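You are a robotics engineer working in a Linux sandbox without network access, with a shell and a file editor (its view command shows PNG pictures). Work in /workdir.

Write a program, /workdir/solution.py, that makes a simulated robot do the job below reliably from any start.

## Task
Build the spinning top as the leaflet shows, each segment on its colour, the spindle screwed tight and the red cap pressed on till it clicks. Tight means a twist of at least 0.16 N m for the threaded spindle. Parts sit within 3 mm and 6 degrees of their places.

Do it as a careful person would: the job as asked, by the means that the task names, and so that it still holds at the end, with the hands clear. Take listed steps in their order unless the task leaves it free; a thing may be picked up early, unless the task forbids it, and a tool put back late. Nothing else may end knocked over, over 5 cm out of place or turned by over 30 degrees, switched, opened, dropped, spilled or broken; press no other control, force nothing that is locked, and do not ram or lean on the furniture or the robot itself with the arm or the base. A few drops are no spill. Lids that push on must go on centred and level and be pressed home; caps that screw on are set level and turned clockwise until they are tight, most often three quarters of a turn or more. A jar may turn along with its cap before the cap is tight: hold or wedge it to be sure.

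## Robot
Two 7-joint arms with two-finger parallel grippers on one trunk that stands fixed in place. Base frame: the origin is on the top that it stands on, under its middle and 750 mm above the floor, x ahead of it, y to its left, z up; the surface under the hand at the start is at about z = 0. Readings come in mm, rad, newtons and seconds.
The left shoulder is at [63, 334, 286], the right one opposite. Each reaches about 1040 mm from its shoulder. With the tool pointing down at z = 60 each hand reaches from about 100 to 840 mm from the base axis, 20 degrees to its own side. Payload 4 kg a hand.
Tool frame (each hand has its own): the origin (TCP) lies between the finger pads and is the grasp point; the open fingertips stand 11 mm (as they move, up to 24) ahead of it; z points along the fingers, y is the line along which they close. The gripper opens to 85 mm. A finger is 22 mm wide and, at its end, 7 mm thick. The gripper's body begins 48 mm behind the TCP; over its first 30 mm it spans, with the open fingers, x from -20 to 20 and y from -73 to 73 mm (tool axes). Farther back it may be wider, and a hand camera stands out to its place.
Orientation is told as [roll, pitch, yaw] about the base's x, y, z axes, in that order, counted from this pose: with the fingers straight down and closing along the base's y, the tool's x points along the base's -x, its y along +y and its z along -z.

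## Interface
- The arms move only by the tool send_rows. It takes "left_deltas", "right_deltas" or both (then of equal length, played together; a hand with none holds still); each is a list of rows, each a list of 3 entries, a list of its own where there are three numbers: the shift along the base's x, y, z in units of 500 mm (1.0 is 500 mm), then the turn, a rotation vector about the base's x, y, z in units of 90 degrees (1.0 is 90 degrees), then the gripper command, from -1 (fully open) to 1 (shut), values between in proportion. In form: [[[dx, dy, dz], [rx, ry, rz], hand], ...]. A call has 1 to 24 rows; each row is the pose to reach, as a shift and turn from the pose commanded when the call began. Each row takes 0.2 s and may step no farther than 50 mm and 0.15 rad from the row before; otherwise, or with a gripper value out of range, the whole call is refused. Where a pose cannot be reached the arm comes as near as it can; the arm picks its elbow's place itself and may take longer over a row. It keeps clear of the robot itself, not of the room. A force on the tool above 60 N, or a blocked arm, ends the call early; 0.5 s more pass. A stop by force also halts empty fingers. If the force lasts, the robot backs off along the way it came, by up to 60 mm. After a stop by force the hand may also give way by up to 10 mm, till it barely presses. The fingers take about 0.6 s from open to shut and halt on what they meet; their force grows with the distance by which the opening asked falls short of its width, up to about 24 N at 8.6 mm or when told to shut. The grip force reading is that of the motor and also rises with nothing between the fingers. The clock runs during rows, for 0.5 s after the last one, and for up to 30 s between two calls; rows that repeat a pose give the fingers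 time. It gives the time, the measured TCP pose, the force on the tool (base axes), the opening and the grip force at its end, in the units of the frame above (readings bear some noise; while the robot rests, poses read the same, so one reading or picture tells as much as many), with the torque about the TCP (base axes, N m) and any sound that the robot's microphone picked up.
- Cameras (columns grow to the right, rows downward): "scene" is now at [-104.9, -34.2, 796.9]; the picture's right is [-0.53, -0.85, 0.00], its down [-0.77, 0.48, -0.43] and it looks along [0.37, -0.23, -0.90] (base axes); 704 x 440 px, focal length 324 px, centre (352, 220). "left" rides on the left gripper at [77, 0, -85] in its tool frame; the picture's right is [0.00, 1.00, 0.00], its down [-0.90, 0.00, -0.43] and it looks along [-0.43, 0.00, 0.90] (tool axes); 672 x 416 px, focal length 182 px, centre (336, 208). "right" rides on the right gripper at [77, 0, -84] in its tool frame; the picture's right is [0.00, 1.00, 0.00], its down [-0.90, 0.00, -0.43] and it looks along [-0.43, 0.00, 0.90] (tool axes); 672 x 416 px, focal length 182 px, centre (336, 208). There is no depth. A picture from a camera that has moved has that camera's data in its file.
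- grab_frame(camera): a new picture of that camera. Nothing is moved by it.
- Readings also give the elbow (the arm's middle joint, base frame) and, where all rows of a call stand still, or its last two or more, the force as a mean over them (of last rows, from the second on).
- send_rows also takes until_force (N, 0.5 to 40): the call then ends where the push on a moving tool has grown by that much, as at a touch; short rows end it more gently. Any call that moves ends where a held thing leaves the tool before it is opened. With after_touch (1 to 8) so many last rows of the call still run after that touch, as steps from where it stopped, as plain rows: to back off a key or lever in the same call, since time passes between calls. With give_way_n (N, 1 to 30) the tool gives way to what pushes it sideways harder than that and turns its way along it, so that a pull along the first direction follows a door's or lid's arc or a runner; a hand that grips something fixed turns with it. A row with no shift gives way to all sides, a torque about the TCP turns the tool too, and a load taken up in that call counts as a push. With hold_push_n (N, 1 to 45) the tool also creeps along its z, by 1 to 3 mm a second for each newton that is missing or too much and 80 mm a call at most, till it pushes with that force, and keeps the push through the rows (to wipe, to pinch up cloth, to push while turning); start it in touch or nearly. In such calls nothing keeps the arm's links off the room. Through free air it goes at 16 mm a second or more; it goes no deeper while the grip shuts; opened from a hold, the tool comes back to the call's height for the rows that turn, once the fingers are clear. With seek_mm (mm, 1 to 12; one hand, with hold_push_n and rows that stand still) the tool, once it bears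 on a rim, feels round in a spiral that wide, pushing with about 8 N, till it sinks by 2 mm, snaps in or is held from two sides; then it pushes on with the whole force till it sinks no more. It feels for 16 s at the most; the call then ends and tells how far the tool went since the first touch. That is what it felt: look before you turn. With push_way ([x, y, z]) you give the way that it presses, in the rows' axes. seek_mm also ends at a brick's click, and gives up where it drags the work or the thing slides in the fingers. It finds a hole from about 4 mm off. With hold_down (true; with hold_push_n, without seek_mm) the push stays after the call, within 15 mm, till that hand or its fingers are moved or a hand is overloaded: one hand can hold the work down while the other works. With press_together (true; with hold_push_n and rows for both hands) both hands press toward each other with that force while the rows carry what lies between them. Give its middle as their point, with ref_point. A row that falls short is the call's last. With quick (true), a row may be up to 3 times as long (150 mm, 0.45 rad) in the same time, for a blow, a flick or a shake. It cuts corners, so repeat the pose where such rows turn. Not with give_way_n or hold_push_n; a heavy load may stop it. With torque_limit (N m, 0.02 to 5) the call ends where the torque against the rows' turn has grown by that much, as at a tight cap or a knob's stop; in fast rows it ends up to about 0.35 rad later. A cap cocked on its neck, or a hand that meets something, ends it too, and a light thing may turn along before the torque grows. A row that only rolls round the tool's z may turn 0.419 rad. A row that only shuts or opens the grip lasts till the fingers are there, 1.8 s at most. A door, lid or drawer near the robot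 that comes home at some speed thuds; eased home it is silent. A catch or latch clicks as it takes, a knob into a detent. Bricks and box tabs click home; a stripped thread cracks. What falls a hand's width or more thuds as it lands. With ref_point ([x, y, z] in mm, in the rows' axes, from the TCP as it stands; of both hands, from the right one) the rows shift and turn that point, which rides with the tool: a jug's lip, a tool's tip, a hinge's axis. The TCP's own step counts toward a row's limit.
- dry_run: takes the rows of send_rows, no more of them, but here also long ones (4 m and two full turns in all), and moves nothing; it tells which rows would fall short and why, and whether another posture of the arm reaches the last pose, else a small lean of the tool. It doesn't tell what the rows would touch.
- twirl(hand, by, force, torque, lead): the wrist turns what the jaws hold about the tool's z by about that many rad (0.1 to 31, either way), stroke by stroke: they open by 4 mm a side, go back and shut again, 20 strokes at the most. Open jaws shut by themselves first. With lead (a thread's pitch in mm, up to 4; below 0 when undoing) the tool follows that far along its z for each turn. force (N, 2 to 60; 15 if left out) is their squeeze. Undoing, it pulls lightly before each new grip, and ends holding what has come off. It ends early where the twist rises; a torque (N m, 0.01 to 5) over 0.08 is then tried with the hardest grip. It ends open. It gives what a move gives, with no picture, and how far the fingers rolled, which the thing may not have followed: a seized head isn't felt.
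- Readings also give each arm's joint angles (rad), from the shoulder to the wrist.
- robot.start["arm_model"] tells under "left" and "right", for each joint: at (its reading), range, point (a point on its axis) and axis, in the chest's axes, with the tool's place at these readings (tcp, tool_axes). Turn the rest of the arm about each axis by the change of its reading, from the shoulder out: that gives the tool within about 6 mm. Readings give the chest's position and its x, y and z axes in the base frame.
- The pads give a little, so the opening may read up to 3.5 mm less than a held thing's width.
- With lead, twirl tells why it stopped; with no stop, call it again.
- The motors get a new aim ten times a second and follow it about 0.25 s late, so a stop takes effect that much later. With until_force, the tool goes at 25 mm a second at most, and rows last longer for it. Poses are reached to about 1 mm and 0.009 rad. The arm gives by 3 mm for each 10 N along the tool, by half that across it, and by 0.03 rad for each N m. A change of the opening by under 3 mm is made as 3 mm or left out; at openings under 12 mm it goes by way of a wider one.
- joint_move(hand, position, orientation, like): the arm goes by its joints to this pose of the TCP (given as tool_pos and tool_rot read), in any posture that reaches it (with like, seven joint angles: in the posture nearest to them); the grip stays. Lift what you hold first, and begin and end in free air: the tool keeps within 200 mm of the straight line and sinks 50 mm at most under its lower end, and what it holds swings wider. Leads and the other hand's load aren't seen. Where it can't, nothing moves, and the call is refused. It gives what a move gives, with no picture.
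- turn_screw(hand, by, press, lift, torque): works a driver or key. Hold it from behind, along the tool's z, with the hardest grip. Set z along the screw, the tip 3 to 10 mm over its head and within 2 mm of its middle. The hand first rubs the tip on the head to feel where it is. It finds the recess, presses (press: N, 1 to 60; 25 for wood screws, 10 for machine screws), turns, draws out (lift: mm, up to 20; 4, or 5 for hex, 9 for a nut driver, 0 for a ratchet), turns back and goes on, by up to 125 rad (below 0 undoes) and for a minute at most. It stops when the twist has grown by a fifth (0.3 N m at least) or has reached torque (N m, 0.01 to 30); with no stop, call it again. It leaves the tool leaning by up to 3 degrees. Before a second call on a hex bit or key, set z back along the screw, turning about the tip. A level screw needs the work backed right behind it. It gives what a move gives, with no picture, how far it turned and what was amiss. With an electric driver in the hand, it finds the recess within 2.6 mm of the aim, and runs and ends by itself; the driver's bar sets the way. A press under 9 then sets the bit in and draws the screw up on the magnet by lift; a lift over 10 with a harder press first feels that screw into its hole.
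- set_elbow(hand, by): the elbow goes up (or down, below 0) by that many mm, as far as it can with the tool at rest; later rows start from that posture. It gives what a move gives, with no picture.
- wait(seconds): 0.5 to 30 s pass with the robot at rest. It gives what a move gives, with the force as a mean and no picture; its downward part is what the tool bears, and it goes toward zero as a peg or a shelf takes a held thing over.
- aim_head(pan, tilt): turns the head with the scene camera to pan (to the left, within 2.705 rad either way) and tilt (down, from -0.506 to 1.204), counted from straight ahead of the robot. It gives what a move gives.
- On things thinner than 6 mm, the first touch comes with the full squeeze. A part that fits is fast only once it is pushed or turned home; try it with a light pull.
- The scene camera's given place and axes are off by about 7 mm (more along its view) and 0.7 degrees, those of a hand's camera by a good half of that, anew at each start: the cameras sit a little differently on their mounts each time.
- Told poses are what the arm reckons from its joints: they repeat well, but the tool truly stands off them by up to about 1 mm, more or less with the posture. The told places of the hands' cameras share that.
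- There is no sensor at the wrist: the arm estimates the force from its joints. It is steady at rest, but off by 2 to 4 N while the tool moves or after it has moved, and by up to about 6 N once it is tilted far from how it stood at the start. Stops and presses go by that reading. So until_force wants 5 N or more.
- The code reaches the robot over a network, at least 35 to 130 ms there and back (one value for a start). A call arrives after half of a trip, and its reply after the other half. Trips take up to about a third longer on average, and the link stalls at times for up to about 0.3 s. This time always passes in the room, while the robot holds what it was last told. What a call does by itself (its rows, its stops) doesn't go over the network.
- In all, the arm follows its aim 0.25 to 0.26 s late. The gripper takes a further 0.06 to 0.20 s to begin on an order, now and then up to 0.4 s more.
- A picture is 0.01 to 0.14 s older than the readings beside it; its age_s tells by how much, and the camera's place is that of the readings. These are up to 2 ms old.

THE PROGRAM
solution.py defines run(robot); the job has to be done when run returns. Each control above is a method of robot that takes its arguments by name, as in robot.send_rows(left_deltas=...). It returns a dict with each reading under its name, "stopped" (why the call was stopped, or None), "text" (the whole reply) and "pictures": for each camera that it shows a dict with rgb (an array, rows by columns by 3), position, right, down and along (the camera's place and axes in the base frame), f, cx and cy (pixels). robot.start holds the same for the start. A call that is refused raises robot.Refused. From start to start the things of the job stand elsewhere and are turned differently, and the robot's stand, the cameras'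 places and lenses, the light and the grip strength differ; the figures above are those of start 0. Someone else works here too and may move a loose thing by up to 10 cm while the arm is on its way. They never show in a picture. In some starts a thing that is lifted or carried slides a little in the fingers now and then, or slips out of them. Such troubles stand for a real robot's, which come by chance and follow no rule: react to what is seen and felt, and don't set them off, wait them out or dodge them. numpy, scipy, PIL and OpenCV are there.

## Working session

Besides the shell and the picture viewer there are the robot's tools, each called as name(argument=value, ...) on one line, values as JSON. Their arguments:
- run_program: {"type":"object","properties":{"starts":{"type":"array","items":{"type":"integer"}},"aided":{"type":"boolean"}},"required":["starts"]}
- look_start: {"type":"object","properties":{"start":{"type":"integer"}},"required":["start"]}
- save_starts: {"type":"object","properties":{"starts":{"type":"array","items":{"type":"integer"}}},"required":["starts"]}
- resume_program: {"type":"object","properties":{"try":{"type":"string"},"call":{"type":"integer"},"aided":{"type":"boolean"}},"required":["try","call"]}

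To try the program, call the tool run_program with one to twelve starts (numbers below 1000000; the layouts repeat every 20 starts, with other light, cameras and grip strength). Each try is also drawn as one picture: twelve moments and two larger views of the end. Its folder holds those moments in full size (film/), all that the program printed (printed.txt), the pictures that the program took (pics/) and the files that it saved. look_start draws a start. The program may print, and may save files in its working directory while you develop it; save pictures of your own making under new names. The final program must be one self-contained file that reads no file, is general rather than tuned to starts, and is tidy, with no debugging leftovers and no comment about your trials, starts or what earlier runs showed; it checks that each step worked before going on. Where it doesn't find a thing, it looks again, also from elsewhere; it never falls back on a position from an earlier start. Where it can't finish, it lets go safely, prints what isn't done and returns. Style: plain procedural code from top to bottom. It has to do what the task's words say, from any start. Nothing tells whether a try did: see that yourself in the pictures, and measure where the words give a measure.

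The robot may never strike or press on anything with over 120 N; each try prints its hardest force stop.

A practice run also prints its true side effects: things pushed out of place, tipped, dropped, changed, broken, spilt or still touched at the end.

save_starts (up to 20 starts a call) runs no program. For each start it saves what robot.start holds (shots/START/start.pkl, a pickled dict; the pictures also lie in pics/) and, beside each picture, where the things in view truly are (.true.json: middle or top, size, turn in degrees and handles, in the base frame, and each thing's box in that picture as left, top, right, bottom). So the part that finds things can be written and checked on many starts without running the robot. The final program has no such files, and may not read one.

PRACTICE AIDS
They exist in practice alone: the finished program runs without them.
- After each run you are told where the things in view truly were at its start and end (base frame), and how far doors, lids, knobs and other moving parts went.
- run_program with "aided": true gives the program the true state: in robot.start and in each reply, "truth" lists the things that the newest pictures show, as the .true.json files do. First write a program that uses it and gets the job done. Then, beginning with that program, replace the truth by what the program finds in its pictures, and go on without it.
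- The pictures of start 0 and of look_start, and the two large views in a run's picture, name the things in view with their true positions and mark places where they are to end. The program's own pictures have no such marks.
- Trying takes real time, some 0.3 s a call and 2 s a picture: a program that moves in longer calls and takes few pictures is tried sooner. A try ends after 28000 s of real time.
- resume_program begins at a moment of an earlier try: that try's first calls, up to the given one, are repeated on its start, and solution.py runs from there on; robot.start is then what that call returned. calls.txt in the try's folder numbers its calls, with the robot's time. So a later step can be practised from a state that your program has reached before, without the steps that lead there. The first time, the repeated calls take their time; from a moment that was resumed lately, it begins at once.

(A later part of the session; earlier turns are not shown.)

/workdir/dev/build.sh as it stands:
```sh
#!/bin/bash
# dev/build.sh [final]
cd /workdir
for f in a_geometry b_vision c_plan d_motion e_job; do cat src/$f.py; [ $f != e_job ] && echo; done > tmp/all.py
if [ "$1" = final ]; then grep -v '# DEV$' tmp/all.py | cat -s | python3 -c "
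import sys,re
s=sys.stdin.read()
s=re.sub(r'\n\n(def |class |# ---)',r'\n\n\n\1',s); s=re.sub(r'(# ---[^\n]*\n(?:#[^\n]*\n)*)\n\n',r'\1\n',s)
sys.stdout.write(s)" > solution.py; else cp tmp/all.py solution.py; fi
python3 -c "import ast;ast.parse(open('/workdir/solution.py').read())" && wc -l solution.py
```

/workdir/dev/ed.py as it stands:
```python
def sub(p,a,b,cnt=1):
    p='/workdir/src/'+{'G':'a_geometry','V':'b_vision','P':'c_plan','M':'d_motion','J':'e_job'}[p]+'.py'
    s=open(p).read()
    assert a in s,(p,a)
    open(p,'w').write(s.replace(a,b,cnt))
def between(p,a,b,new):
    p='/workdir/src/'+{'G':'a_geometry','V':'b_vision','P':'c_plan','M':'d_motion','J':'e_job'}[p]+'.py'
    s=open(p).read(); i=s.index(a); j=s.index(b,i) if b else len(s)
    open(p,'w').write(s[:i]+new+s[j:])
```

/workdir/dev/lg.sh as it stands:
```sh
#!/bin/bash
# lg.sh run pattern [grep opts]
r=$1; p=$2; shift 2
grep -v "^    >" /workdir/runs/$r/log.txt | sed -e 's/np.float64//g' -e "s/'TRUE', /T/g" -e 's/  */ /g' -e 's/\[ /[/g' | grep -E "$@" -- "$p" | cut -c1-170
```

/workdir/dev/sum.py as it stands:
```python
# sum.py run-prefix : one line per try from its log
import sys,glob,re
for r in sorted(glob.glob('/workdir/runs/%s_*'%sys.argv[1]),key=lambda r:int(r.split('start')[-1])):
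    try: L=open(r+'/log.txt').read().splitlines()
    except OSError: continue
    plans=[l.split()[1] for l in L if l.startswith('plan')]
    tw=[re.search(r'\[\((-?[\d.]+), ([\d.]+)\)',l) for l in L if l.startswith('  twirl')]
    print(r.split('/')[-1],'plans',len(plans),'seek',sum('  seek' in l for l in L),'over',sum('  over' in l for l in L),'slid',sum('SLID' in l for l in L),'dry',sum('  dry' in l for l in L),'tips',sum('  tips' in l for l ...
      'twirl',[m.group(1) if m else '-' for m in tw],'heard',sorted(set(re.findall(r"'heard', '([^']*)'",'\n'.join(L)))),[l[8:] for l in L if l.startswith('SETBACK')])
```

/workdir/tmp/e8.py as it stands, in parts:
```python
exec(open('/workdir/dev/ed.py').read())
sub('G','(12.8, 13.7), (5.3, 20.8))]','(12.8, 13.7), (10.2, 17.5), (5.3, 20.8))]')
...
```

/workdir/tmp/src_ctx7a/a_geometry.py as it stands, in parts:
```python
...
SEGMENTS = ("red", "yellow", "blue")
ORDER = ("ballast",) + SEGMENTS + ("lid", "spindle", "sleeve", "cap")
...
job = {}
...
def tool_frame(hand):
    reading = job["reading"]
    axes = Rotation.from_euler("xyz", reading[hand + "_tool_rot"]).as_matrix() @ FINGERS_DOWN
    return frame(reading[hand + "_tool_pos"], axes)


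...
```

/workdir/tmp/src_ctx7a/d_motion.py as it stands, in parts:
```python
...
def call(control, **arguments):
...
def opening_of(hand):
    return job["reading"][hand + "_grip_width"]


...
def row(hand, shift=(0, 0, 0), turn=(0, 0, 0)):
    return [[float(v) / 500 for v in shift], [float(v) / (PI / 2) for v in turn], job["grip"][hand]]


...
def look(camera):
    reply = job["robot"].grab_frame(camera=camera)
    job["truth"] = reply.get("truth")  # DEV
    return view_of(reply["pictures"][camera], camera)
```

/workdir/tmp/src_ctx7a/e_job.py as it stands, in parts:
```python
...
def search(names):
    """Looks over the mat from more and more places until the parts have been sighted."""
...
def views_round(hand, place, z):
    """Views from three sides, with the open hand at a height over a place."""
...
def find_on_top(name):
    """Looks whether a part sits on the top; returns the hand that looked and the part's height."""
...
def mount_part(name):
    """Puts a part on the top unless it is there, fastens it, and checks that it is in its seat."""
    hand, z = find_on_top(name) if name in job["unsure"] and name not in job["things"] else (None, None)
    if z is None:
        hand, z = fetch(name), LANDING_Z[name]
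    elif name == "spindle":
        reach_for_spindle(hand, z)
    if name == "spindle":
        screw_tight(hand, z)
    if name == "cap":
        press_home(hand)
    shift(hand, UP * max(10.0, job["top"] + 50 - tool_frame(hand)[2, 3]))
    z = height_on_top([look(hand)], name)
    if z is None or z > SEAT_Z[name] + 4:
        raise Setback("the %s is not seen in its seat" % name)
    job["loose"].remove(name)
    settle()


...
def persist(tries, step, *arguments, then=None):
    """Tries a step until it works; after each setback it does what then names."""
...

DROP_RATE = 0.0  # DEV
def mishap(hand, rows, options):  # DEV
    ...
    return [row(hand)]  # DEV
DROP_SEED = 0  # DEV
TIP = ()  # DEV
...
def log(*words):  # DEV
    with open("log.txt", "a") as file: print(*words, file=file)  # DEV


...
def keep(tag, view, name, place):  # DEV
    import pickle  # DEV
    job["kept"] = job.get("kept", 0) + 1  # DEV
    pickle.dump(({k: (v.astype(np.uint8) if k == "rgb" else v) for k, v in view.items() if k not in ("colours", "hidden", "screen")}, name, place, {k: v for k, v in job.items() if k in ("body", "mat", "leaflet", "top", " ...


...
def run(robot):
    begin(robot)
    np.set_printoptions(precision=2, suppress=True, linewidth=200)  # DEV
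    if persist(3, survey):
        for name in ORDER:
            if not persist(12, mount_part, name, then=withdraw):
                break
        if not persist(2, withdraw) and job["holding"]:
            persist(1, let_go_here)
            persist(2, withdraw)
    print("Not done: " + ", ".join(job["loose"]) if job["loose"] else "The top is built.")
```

```bash
cd /workdir; python3 dev/sum.py 027 | cut -c1-330; dev/lg.sh 027_start37 '.' | head -90
```

```text
027_start32 plans 9 seek 0 over 8 slid 1 dry 0 tips 0 twirl ['-176.0', '-56.0', '40.0', '36.0'] heard ['snap'] ['the ballast is not seen in its seat 124.0']
027_start33 plans 18 seek 0 over 8 slid 1 dry 0 tips 0 twirl ['177.0', '-72.0', '44.0', '41.0'] heard ['snap', 'thud'] ['the sleeve slipped out of the fingers 694.7', 'the sleeve slipped out of the fingers 786.9', 'the cap slipped out of the fingers 979.6']
027_start34 plans 10 seek 0 over 8 slid 0 dry 0 tips 0 twirl ['-148.0', '-8.0', '45.0', '38.0'] heard ['snap'] []
027_start35 plans 11 seek 0 over 8 slid 0 dry 0 tips 0 twirl ['-176.0', '-26.0', '8.0', '6.0'] heard ['snap'] []
027_start36 plans 12 seek 0 over 11 slid 6 dry 0 tips 0 twirl ['-166.0', '-44.0', '51.0', '50.0'] heard ['snap'] ['the blue does not go down into its seat 311.1', 'the lid slipped out of the fingers 395.2']
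027_start37 plans 6 seek 0 over 4 slid 1 dry 0 tips 0 twirl [] heard [] ['the ballast is not seen in its seat 149.9', 'the lid slipped out of the fingers 369.5', 'no way to the lid was found 467.4', 'no way to the lid was found 472.5', 'no way to the lid was found 477.5', 'no way to the lid was found 482.5', 'no way to the lid w
027_start38 plans 10 seek 0 over 8 slid 0 dry 0 tips 0 twirl ['174.0', '-74.0', '39.0', '36.0'] heard ['snap'] []
027_start39 plans 13 seek 0 over 8 slid 1 dry 0 tips 0 twirl ['109.0', '-61.0', '35.0', '36.0'] heard ['snap'] []
027_start40 plans 11 seek 0 over 8 slid 0 dry 0 tips 0 twirl ['94.0', '-115.0', '-81.0', '-83.0'] heard ['snap'] []
027_start41 plans 10 seek 0 over 8 slid 0 dry 0 tips 0 twirl ['-151.0', '-41.0', '79.0', '78.0'] heard ['snap'] []
027_start42 plans 9 seek 0 over 8 slid 2 dry 0 tips 0 twirl ['-167.0', '-46.0', '47.0', '49.0'] heard ['snap'] []
027_start43 plans 14 seek 0 over 8 slid 2 dry 0 tips 0 twirl ['-158.0', '-18.0', '38.0', '37.0'] heard ['snap', 'thud'] ['the yellow slipped out of the fingers 252.9', 'the cap slipped out of the fingers 880.1']
calibrated left [4.31 0.56 1.9 ] [0.14 0.04 -0.11] [293.06 110.14 0.01] -90.15 0.9 48.0
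calibrated right [-1.19 0.37 5.92] [0.06 -0.05 0.04] [292.95 110.27 0.05] -89.78 0.93 82.2
search ('ballast', 'red', 'yellow', 'blue', 'lid', 'spindle', 'sleeve', 'cap') {'lid': [191.0, -192.0], 'red': [113.0, 148.0], 'blue': [233.0, 227.0], 'sleeve': [306.0, -
search ['ballast'] {'lid': [191.0, -192.0], 'red': [114.0, 148.0], 'blue': [233.0, 226.0], 'sleeve': [307.0, -123.0], 'yellow': [317.0, 507.0], 'cap': [135.0, -19.0], 'sp
plan ballast left 195 -20 -20 [303.87, 349.17, 36.69, 3.45, -0.35]
 measure ballast 1 [([297.1, 347.03, 0.0], 3, 0, 1.1), ([297.03, 346.97, 0.0], 0, 0, 1.06)] 92.2 (T[297.0, 347.0, 13.0], 32.0, 0)
 closer [-0.32 0.37] 0.8 (T[297.0, 347.0, 13.0], 32.0, 0)
 gripped 18.8 34.9 [0.4 0.3 1.5]
 held [6.32 -0.29 36.65] 0.56 (T[0.3, 0.2, -0.1], 0, 29.1)
 aside [405.87 388.02 36.64 3.67 -0.35]
 hold 18.8 0.75 0.74 [-0. -0. -0.1] [0. 0. 0.] 105.4 (T[0.7, -0.1, -0.4], 0, 28.7) 
 down [0.23 -0.02 -0.14] [1.1 0.3 2.2] True
plan ballast left 30 0 fit [400.26, 384.79, 34.4, 0.79, 0.0]
 measure ballast 1 [([401.66, 385.49, 0.0], 0, 0, 0.86), ([401.62, 385.31, 0.0], 15, 0, 0.83)] 124.9 (T[401.0, 385.0, 13.0], 44.0, 0)
 closer [-0.58 -0.33] 0.48 (T[401.0, 385.0, 13.0], 44.0, 0)
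 gripped 19.3 35.0 [0.2 1.5 2.1]
 held [0.2 -0.25 34.3 ] 0.34 (T[0.5, -0.1, 0.0], 0, 28.8)
 hold 19.3 0.49 0.49 [0. 0. -0.] [0. 0. 0.] 138.6 (T[-0.3, 0.4, -0.0], 0, 29.1) 
 body [0.2 -0.39] 0.1 0.9
 over [-0.63 -0.22 69.29] 142.1
 down [293.07 110.09 55.1 ] [-0.1 1.2 1.6] and): the force on the tool changed by as muc 19.3 147.6
 after [-0.35 -0.12 55. ] 0.55 (T[293.0, 109.0, 68.0], 134.0, 0)
SETBACK the ballast is not seen in its seat 149.9
 away [array([292.6 , 108.9 , 167. , -3.92, 0. ])] 149.9
 rests [('t weight', [293.0, 109.0, 68.0], 134.0, 0)]
 after [-0.17 -0.77 55. ] 0.73 (T[293.0, 109.0, 68.0], 134.0, 0)
 after [0.37 -0.71 55. ] 0.85 (T[293.0, 109.0, 68.0], 134.0, 0)
search ['red'] {'lid': [191.0, -192.0], 'red': [113.0, 148.0], 'blue': [234.0, 227.0], 'yellow': [318.0, 507.0], 'sleeve': [307.0, -123.0], 'cap': [135.0, -19.0], 'spindl
plan red right 0 0 fit [113.17, 148.07, 34.0, -4.28, 0.0]
 measure red 1 [([112.43, 149.46, 0.0], -248, 0, 1.25), ([112.44, 149.46, 0.0], -248, 0, 1.25)] 207.4 (T[111.0, 153.0, 10.0], 112.0, 0)
 closer [-0.01 -0.13] 1.0 (T[111.0, 153.0, 10.0], 112.0, 0)
 gripped 12.0 34.5 [-1.1 -1.8 -1.5]
 held [-0.14 -0.01 34.6 ] 1.0 (T[0.8, -0.4, 0.0], 0, -0.4)
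 hold 12.0 0.93 0.93 [-0. -0. 0.9] [0. 0. -0.] 231.9 (T[0.8, 0.0, -0.4], 0, -0.6) 
 body [-0.08 0.51] 0.1 0.99
 over [0.1 -0. 20.15] 236.3
 down [293.12 84.86 63.8 ] [-2.1 -1.5 3.8] None 12.0 238.4
 after [-0.24 -1.85 64. ] 0.52 (T[293.0, 81.0, 74.0], -90.0, 0)
 colour 0.9
search ['yellow'] {'lid': [191.0, -192.0], 'blue': [234.0, 226.0], 'yellow': [318.0, 507.0], 'sleeve': [307.0, -123.0], 'cap': [135.0, -19.0], 'spindle': [321.0, -252.0]}
plan yellow left 180 0 fit [317.91, 506.98, 34.0, 1.61, 0.0]
 measure yellow 1 [([318.75, 508.15, 0.0], -92, 0, 1.25), ([318.73, 508.15, 0.0], -92, 0, 1.25)] 258.5 (T[319.0, 503.0, 10.0], -92.0, 0)
 closer [0.33 -0.08] 0.7 (T[319.0, 503.0, 10.0], -92.0, 0)
 gripped 12.0 34.5 [-0.5 2.1 1.8]
 held [0.14 -0.27 33.8 ] 0.44 (T[0.4, 0.2, 0.0], 0, 0.4)
 hold 12.0 0.21 0.62 [-0. -0. 3.7] [0. 0. 8.] 274.6 (T[-0.2, 0.2, -0.5], 1, -8.0) SLID
 body [-0.2 -0.29] -0.1 0.93
 over [-0.08 -0.21 19.85] 278.9
 down [315.18 122.34 61.06] [-0.1 -0.5 1.1] None 12.0 281.1
 after [-0.09 -0.09 64. ] 0.77 (T[319.0, 125.0, 74.0], 30.0, 0)
 colour 0.85
search ['blue'] {'lid': [191.0, -192.0], 'blue': [233.0, 226.0], 'sleeve': [307.0, -123.0], 'cap': [135.0, -19.0], 'spindle': [322.0, -252.0]}
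plan blue right 163 0 fit [233.49, 226.34, 34.0, 3.04, 0.0]
 measure blue 1 [([233.35, 227.52, 0.0], 10, 0, 1.25), ([233.35, 227.52, 0.0], 10, 0, 1.25)] 308.4 (T[238.0, 228.0, 10.0], 10.0, 0)
 closer [0.31 -0.59] 0.98 (T[238.0, 228.0, 10.0], 10.0, 0)
 gripped 12.0 34.9 [-1. -0.1 -0.2]
 held [0.05 0.32 34.2 ] 0.75 (T[-0.1, 0.1, 0.0], 0, -0.3)
 hold 12.0 0.93 0.93 [0. -0. 0.3] [-0. -0. 1.] 323.1 (T[-0.4, 0.0, -0.2], 0, -1.2) 
 body [0.02 0.3 ] 0.3 0.96
 over [-0.24 -0.33 19.75] 328.3
 down [270.65 122.9 64. ] [-1.4 0.1 0.2] and): the force on the tool changed by as muc 12.0 330.7
 after [0.03 -0.8 64. ] 0.75 (T[267.0, 125.0, 74.0], 150.0, 0)
 colour 0.89
search ['lid'] {'lid': [191.0, -192.0], 'sleeve': [307.0, -123.0], 'cap': [135.0, -19.0], 'spindle': [321.0, -251.0]}
plan lid left 60 0 fit [190.56, -191.67, 47.11, 1.48, 0.0]
 measure lid 1 [([189.86, -192.12, 0.0], 24, 0, 0.88), ([189.85, -192.13, 0.0], 24, 0, 0.88)] 354.6 (T[190.0, -192.0, 18.0], -36.0, 0)
 closer [0.27 -0.07] 0.47 (T[190.0, -192.0, 18.0], -36.0, 0)
 gripped 24.9 34.3 [0.5 0.6 1.1]
 held [-0.01 -0.41 47.8 ] 0.49 (T[-0.2, 1.1, 0.0], 0, -60.1)
SETBACK the lid slipped out of the fingers 369.5
 away [array([292.9 , 109.9 , 204.4 , -3.67, -0. ])] 369.5
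 rests [('dome lid', [294.0, 74.0, 87.0], 27.0, 41)]
 after [0.27 1.37 68. ] 0.27 (T[294.0, 74.0, 87.0], 27.0, 41)
 no travel left [271.7 537. 379.4 -2.37 -0. ] [151.27 651.97 270. 4.44 0. ] [126.92 -3.94]
 no travel left [271.6 537. 379.4 -2.37 -0. ] [20.48 6.75 270. 1.44 0. ] [126.87 -18.81]
 no travel right [270.1 -537.4 380.2 -3.92 -0.01] [20.48 -6.75 270. 4.84 0. ] [149.09 -27.95]
search ['lid'] {'sleeve': [307.0, -123.0], 'spindle': [320.0, -254.0], 'cap': [135.0, -19.0], 'lid': [510.0, 774.0]}
SETBACK no way to the lid was found 467.4
 away [] 467.4
 rests [('dome lid', [294.0, 74.0, 87.0], 27.0, 41)]
search ['lid'] {'sleeve': [307.0, -123.0], 'cap': [135.0, -19.0], 'spindle': [322.0, -252.0], 'lid': [510.0, 774.0]}
SETBACK no way to the lid was found 472.5
 away [] 472.5
 rests [('dome lid', [294.0, 74.0, 87.0], 27.0, 41)]
search ['lid'] {'sleeve': [307.0, -123.0], 'cap': [135.0, -19.0], 'spindle': [320.0, -252.0], 'lid': [510.0, 774.0]}
SETBACK no way to the lid was found 477.5
 away [] 477.5
 rests [('dome lid', [294.0, 74.0, 87.0], 27.0, 41)]
search ['lid'] {'sleeve': [307.0, -123.0], 'cap': [135.0, -19.0], 'spindle': [321.0, -252.0], 'lid': [510.0, 774.0]}
SETBACK no way to the lid was found 482.5
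```

View /workdir/runs/027_start37/film.png

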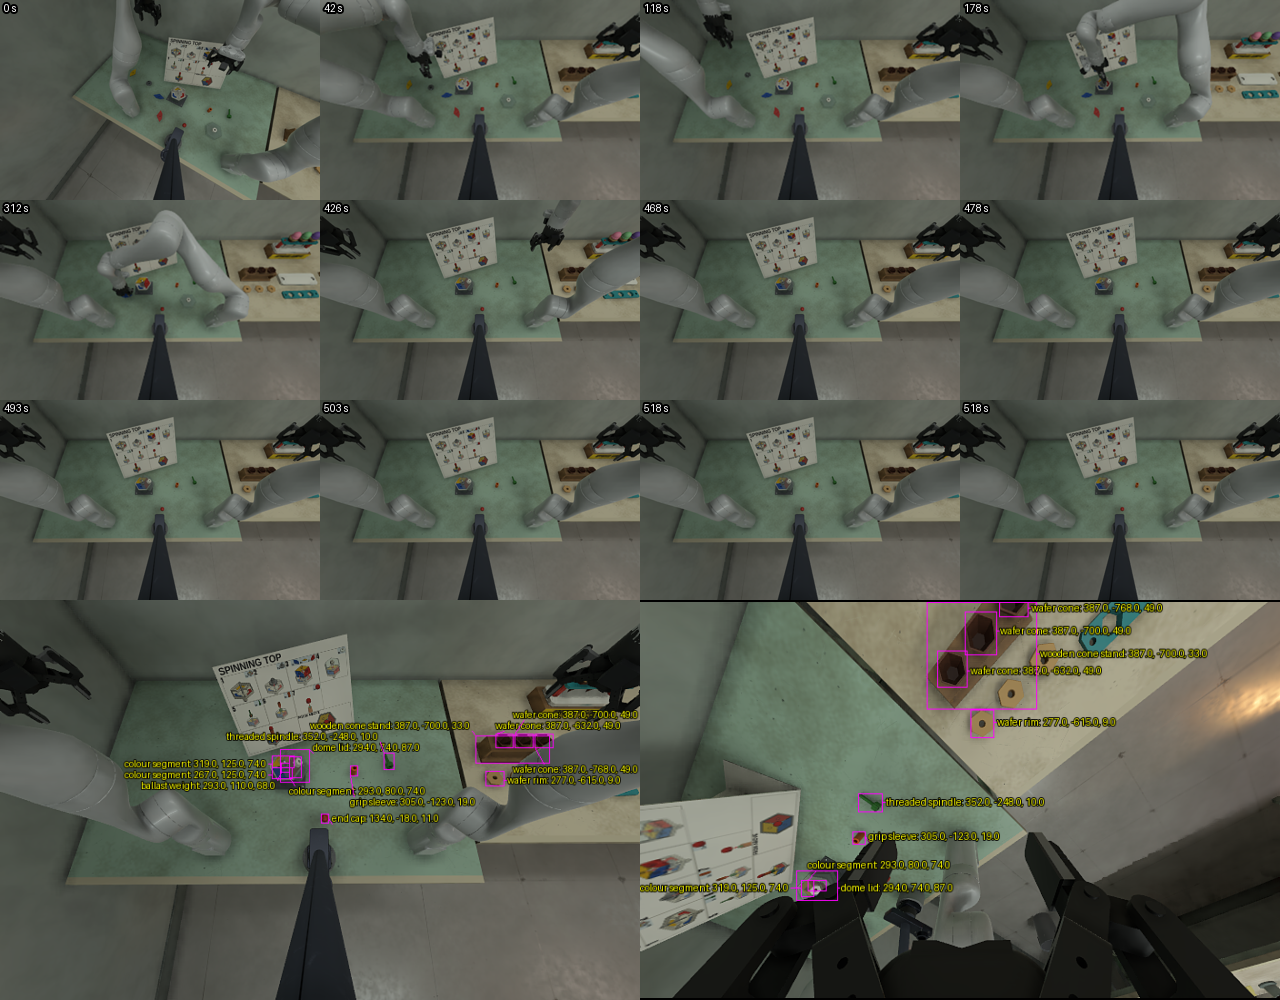

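```bash
cd /workdir; cat > dev/slips.py <<'E'
import glob,re,sys,numpy as np
for r in sorted(glob.glob('/workdir/runs/0*_start*')):
    if int(r.split('/')[-1][:3])<int(sys.argv[1]): continue
    try: L=open(r+'/log.txt').read().replace('np.float64','').splitlines()
    except OSError: continue
    body=None
    for i,l in enumerate(L):
        if l.startswith('calibrated'): body=np.array(re.findall(r'\[([^\]]*)\]',l)[2].split(),float)[:2]
        if l.startswith('SETBACK') and 'slipped' in l:
            prev=[x for x in L[max(0,i-4):i] if not x.startswith('    >')]
            if any('HOOK' in x or 'TIP' in x for x in prev): continue
            plan=[x for x in L[:i] if x.startswith('plan')][-1].split()
            pp=np.array(eval(' '.join(plan[6:])))[:2]
            away=next((x for x in L[i:] if x.startswith('  away')),'');rest=next((x for x in L[i:] if x.startswith('  rests')),'')
            a=re.search(r'array\(\[([^\]]*)\]',away); a=np.array(a.group(1).split(','),float) if a else np.zeros(5)
            try: rs=eval(rest[8:])
            except Exception: rs=[]
            tm=[x for x in L[:i] if x.startswith('  measure')][-1]; t0=re.search(r'\] ([\d.]+) ',tm[::1].split(')]')[-1].join([']',' '])) 
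            print(r.split('/')[-1],plan[1],plan[5],'from d=%.0f'%np.linalg.norm(pp-body),'hand d=%.0f z=%.0f'%(np.linalg.norm(a[:2]-body),a[2]),'last:',prev[-1].split()[0],'rest',[('d=%.0f z=%.0f tilt %d'%(np.linalg.norm(np.array(x[1][:2])-body),x[1][2],x[3])) for x in rs])
E
python3 dev/slips.py 12
```

```text
016_start2 ballast fit from d=198 hand d=292 z=0 last: held rest []
018_start10 lid -20 from d=454 hand d=145 z=0 last: held rest ['d=476 z=18 tilt 0']
018_start13 ballast fit from d=169 hand d=308 z=0 last: held rest ['d=105 z=13 tilt 0']
018_start13 ballast fit from d=104 hand d=308 z=0 last: held rest ['d=104 z=13 tilt 0']
018_start14 cap fit from d=350 hand d=314 z=0 last: held rest ['d=483 z=12 tilt 146']
019_start13 ballast fit from d=168 hand d=182 z=166 last: held rest ['d=194 z=13 tilt 0']
019_start13 ballast fit from d=193 hand d=173 z=64 last: held rest ['d=183 z=13 tilt 0']
019_start13 ballast fit from d=183 hand d=182 z=64 last: held rest ['d=183 z=13 tilt 0']
019_start13 red fit from d=289 hand d=223 z=164 last: held rest ['d=232 z=16 tilt 90', 'd=266 z=10 tilt 0', 'd=167 z=10 tilt 0']
019_start14 red fit from d=215 hand d=146 z=64 last: held rest ['d=153 z=10 tilt 0', 'd=346 z=10 tilt 0', 'd=98 z=10 tilt 0']
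019_start14 blue fit from d=93 hand d=94 z=64 last: held rest ['d=30 z=74 tilt 0', 'd=29 z=74 tilt 0', 'd=98 z=10 tilt 0']
020_start2 ballast fit from d=198 hand d=198 z=65 last: held rest ['d=199 z=13 tilt 0']
020_start2 ballast fit from d=198 hand d=101 z=161 last: held rest ['d=121 z=15 tilt 124']
022_start24 yellow fit from d=225 hand d=115 z=160 last: held rest ['d=31 z=74 tilt 0', 'd=144 z=10 tilt 0', 'd=120 z=10 tilt 0']
022_start24 lid fit from d=158 hand d=217 z=131 last: held rest ['d=190 z=18 tilt 0']
022_start24 sleeve fit from d=278 hand d=283 z=68 last: held rest ['d=291 z=19 tilt 0']
022_start25 ballast fit from d=174 hand d=163 z=65 last: held rest ['d=168 z=13 tilt 0']
022_start29 ballast fit from d=305 hand d=199 z=64 last: held rest ['d=242 z=13 tilt 0']
022_start29 sleeve fit from d=289 hand d=76 z=230 last: held rest ['d=108 z=11 tilt 90']
022_start31 sleeve fit from d=194 hand d=152 z=69 last: held rest ['d=183 z=11 tilt 90']
026_start13 ballast fit from d=169 hand d=145 z=63 last: held rest ['d=145 z=13 tilt 0']
026_start13 lid fit from d=401 hand d=311 z=86 last: held rest ['d=326 z=18 tilt 0']
026_start13 cap fit from d=196 hand d=146 z=57 last: held rest ['d=150 z=11 tilt 0']
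026_start31 yellow fit from d=235 hand d=205 z=110 last: held rest ['d=30 z=74 tilt 0', 'd=219 z=10 tilt 0', 'd=151 z=10 tilt 0']
026_start31 lid fit from d=262 hand d=198 z=77 last: held rest ['d=199 z=18 tilt 0']
027_start33 sleeve fit from d=435 hand d=146 z=68 last: held rest ['d=167 z=19 tilt 0']
027_start33 sleeve fit from d=167 hand d=71 z=176 last: held rest ['d=125 z=11 tilt 90']
027_start33 cap fit from d=194 hand d=168 z=58 last: held rest ['d=218 z=11 tilt 180']
027_start36 lid fit from d=414 hand d=358 z=84 last: held rest ['d=379 z=18 tilt 0']
027_start37 lid fit from d=319 hand d=0 z=204 last: held rest ['d=36 z=87 tilt 41']
027_start43 yellow fit from d=112 hand d=36 z=162 last: held rest ['d=30 z=74 tilt 0', 'd=84 z=10 tilt 0', 'd=136 z=10 tilt 0']
027_start43 cap fit from d=402 hand d=189 z=57 last: held rest ['d=264 z=11 tilt 0']
```

```bash
cd /workdir; dev/lg.sh 027_start36 '.' | sed -n '/plan blue/,/plan lid/p'; echo; dev/lg.sh 027_start32 '.' | sed -n '/plan ballast/,/plan red/p'; ls runs/027_start37/ | head -60
```

```text
plan blue right 0 0 fit [371.25, 222.79, 34.0, -3.48, 0.0]
 measure blue 1 [([374.42, 225.68, 0.0], -197, 0, 1.25), ([374.4, 225.64, 0.0], -197, 0, 1.25)] 271.2 (T[370.0, 227.0, 10.0], 163.0, 0)
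 closer [-0.35 -0.25] 0.97 (T[370.0, 227.0, 10.0], 163.0, 0)
 gripped 11.9 28.2 [0.5 -0.1 -1. ]
 held [0.78 0.04 33.8 ] 0.94 (T[0.5, 0.5, 0.0], 0, -0.4)
 hold 11.9 0.17 0.91 [0. 0. -1.3] [0. -0. 6.] 284.0 (T[0.1, -0.4, -0.6], 0, -5.7) SLID
 body [0.22 0.4 ] -0.0 0.96
 over [0.26 0.21 19.69] 287.6
 down [270.54 23.42 69.59] [1.2 -0.3 0. ] and): the force on the tool changed by as muc 11.9 289.7
 down [270.85 23.69 68.59] [-0.9 -1.3 1.6] and): the force on the tool changed by as muc 11.9 291.0
 hold 11.9 0.46 0.72 [0. -0. 1.4] [-0. 0. 2.] 292.3 (T[1.1, -0.6, 1.8], 8, -3.5) SLID
 body [0.19 0.23] -0.1 1.0
 over [0.19 -0.13 19.57] 295.8
 down [271.18 23.05 67.38] [-0.3 -1.8 -0.7] and): the force on the tool changed by as muc 11.9 298.1
 down [271.49 23.38 67.38] [0.1 -0.4 -0.2] and): the force on the tool changed by as muc 11.9 299.1
 hold 11.9 0.57 0.74 [-0. -0. 0.] [0. -0. 1.] 300.4 (T[0.9, -0.5, 0.1], 8, -2.4) 
 body [0.15 0.39] -0.1 0.99
 over [0.18 -0.23 19.77] 306.3
 down [270.48 23.99 67.18] [0.3 -0.2 -1.7] and): the force on the tool changed by as muc 11.9 308.6
 down [270.51 24.05 67.18] [0.7 -0.3 -1.3] and): the force on the tool changed by as muc 11.9 309.7
SETBACK the blue does not go down into its seat 311.1
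 aside [259.71 209.16 33.95 4.45 0. ]
 hold 11.9 0.66 0.81 [0. 0. -0.2] [-0. 0. 1.] 319.1 (T[1.2, -0.5, 0.6], 8, -3.3) 
 down [0.59 1.84 0.65] [0. 0. 3.] False
 away [array([259.9 , 209. , 121.9 , -1.83, 0. ])] 326.0
 rests [(' segment', [293.0, -20.0, 74.0], -90.0, 0), (' segment', [319.0, 25.0, 74.0], 29.0, 0), (' segment', [259.0, 208.0, 10.0], -116.0, 0)]
search ['blue'] {'blue': [258.0, 207.0], 'sleeve': [192.0, -154.0], 'spindle': [276.0, -178.0], 'lid': [380.0, -395.0], 'cap': [226.0, -210.0]}
plan blue right 0 0 fit [258.46, 207.2, 34.0, -1.88, 0.0]
 measure blue 1 [([261.15, 212.25, 0.0], -115, 0, 1.24), ([261.15, 212.25, 0.0], -115, 0, 1.24)] 347.1 (T[259.0, 208.0, 10.0], -116.0, 0)
 closer [-0.8 -0.66] 0.87 (T[259.0, 208.0, 10.0], -116.0, 0)
 gripped 11.9 28.7 [-0.8 -0.8 -0.5]
 held [0.1 0.07 34.1 ] 0.59 (T[0.5, 0.5, -0.0], 0, -1.1)
 hold 11.9 0.51 0.91 [-0. 0. -1.4] [-0. -0. 1.] 360.8 (T[0.1, -0.6, -0.5], 0, -1.4) SLID
 body [0.19 0.26] -0.1 0.94
 over [0.29 -0.37 20.54] 366.7
 down [270.83 22.32 65.34] [0. 0.2 1.4] and): the force on the tool changed by as muc 11.9 369.1
 after [-1.02 0.98 64. ] 0.73 (T[267.0, 25.0, 74.0], 150.0, 0)
 colour 0.87
search ['lid'] {'sleeve': [192.0, -154.0], 'cap': [227.0, -211.0], 'spindle': [277.0, -176.0], 'lid': [380.0, -395.0]}
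plan lid right 60 0 fit [380.44, -394.83, 47.11, 1.17, 0.0]

plan ballast left 240 0 fit [373.12, 121.97, 34.4, 4.19, 0.0]
 measure ballast 1 [([372.19, 122.2, 0.0], 0, 0, 1.19), ([372.15, 122.2, 0.0], 0, 0, 1.16)] 97.2 (T[371.0, 123.0, 13.0], 5.0, 0)
 closer [0.69 0.62] 0.93 (T[371.0, 123.0, 13.0], 5.0, 0)
 gripped 18.9 29.0 [0. 1.2 0.7]
 held [-0.02 0.47 35. ] 0.74 (T[-0.9, -0.7, 0.0], 0, 5.0)
 hold 18.9 0.48 0.49 [-0. 0. 0.1] [0. 0. 0.] 111.2 (T[-0.7, 0.5, -0.5], 0, 4.9) 
 body [-0.38 0.2 ] 0.1 0.98
 over [-0.72 -0.31 69.19] 116.0
 down [292.79 9.21 54.8 ] [0. 1.4 1.4] and): the force on the tool changed by as muc 18.9 121.6
 after [-1.01 0.17 55. ] 0.4 (T[292.0, 10.0, 68.0], -115.0, 0)
SETBACK the ballast is not seen in its seat 124.0
 away [array([293.2 , 9.6 , 166.2 , -4.18, 0. ])] 124.0
 rests [('t weight', [292.0, 10.0, 68.0], -115.0, 0)]
 after [-0.69 -0.42 55. ] 0.66 (T[292.0, 10.0, 68.0], -115.0, 0)
 after [-0.03 -0.24 55. ] 0.67 (T[292.0, 10.0, 68.0], -115.0, 0)
search ['red'] {'lid': [289.0, -144.0], 'blue': [186.0, 295.0], 'spindle': [372.0, -396.0], 'red': [380.0, 283.0], 'yellow': [372.0, 427.0], 'sleeve': [204.0, -287.0], 'c
plan red left 180 0 fit [379.88, 282.62, 34.0, 4.44, 0.0]
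calls.txt
film
film.png
k01_ballast_measure.pkl
k02_ballast_measure.pkl
k03_ballast_grip.pkl
k04_ballast_hold.pkl
k05_ballast_measure.pkl
k06_ballast_measure.pkl
k07_ballast_grip.pkl
k08_ballast_hold.pkl
k09_ballast_after.pkl
k10_ballast_after.pkl
k11_ballast_after.pkl
k12_ballast_after.pkl
k13_ballast_after.pkl
k14_red_measure.pkl
k15_red_measure.pkl
k16_red_grip.pkl
k17_red_hold.pkl
k18_red_after.pkl
k19_yellow_measure.pkl
k20_yellow_measure.pkl
k21_yellow_grip.pkl
k22_yellow_hold.pkl
k23_yellow_after.pkl
k24_blue_measure.pkl
k25_blue_measure.pkl
k26_blue_grip.pkl
k27_blue_hold.pkl
k28_blue_after.pkl
k29_lid_measure.pkl
k30_lid_measure.pkl
k31_lid_grip.pkl
k32_lid_after.pkl
k33_lid_after.pkl
k34_lid_after.pkl
log.txt
pics
printed.txt
solution.py
```

```bash
cd /workdir; python3 - <<'E'
exec(open('/workdir/dev/ed.py').read())
between('J','DROP_RATE = 0.0  # DEV','DROP_SEED = 0  # DEV','''NEAR = 4  # DEV
def mishap(hand, rows, options):  # DEV
    if not (NEAR and job["holding"]) or options: return rows  # DEV
    dice = job.setdefault("dice", np.random.default_rng(int(abs(job["robot"].start["pictures"]["scene"]["position"][0]) * 100) + DROP_SEED))  # DEV
    name, drops = job["holding"][1], job.setdefault("drops", [])  # DEV
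    if ORDER.index(name) < job.setdefault("first drop", dice.choice(FIRST)) or drops.count(name) >= NEAR: return rows  # DEV
    away = np.linalg.norm((np.array([[0, 0, 0]] + [r[0] for r in rows]) * 500 + (tool_frame(hand) - job["body"][hand])[:3, 3])[:, :2], axis=1)  # DEV
    hits = np.flatnonzero((away[1:] < job.setdefault("drop at", dice.uniform(5, 95))) & (away[1:] < away[:-1] - 8))  # DEV
    if not len(hits): return rows  # DEV
    drops.append(name); job.pop("drop at"); wide = 1 - 2 * (opening_of(hand) + 8) / 85  # DEV
    rows = [[r[0], r[1], r[2] if i < hits[0] else wide] for i, r in enumerate((rows + rows[-1:] * 2)[:min(hits[0] + 3, 24)])]  # DEV
    call("send_rows", **{hand + "_deltas": rows}); log("  HOOK", name, away[hits[0] + 1].round())  # DEV
    return [row(hand)]  # DEV
FIRST = (0, 0, 1, 2, 3, 4, 4, 4, 5, 6, 7)  # DEV
def gather(name):  # DEV
    look("scene"); t = [t for t in job["truth"] if ("segment" if name in SEGMENTS else name) in t["name"] and np.linalg.norm((t["centre"] - job["body"]["scene"][:3, 3])[:2]) < 120]  # DEV
    stray = [t for t in t if t["centre"][2] > 26 and not (t["tilt"] < 3 and abs(np.linalg.norm((t["centre"] - job["body"]["scene"][:3, 3])[:2]) - 30 * (name in SEGMENTS)) < 3)]  # DEV
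    if not stray: return  # DEV
    for hand in job["hands"]:  # DEV
        for z in (44, 90):  # DEV
            for view in views_round(hand, job["body"][hand], job["top"] + z): keep("stray%s%d" % (hand, z), view, name, None)  # DEV
    print("STRAY", name, stray); raise KeyboardInterrupt  # DEV
''')
sub('J','''    hand, z = find_on_top(name) if''','''    if name in job["unsure"] and name not in job["things"]: gather(name)  # DEV
    hand, z = find_on_top(name) if''')
sub('J','''            if not persist(12, mount_part, name, then=withdraw):
                break
''','''            try:  # DEV
                if persist(12, mount_part, name, then=withdraw): continue  # DEV
            except KeyboardInterrupt: return  # DEV
            break  # DEV
            if not persist(12, mount_part, name, then=withdraw):
                break
''')
E
dev/build.sh; cat shots/0/pics/000_scene.true.json | head -c 900
```

```text
1844 solution.py
{"time_s": 0.0, "things": [{"name": "ballast weight", "centre": [348.0, -49.0, 13.0], "size": [44.0, 44.0, 26.0], "yaw": 8.0, "tilt": 0, "foot_top_z": [0.0, 26.0], "box": [263, 206, 280, 221]}, {"name": "colour segment", "centre": [109.0, 35.0, 10.0], "size": [38.0, 82.0, 20.0], "yaw": 129.0, "tilt": 0, "foot_top_z": [0.0, 20.0], "box": [269, 295, 295, 313]}, {"name": "colour segment", "centre": [283.0, 63.0, 10.0], "size": [38.0, 82.0, 20.0], "yaw": 38.0, "tilt": 0, "foot_top_z": [0.0, 20.0], "box": [236, 239, 253, 268]}, {"name": "colour segment", "centre": [93.0, -158.0, 10.0], "size": [38.0, 82.0, 20.0], "yaw": 132.0, "tilt": 0, "foot_top_z": [0.0, 20.0], "box": [340, 260, 371, 277]}, {"name": "dome lid", "centre": [347.0, -358.0, 18.0], "size": [114.0, 99.0, 36.0], "yaw": 121.0, "tilt": 0, "foot_top_z": [0.0, 36.0], "box": [347, 147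, 385, 178]}, {"name": "grip sleeve", "centre": [17
```

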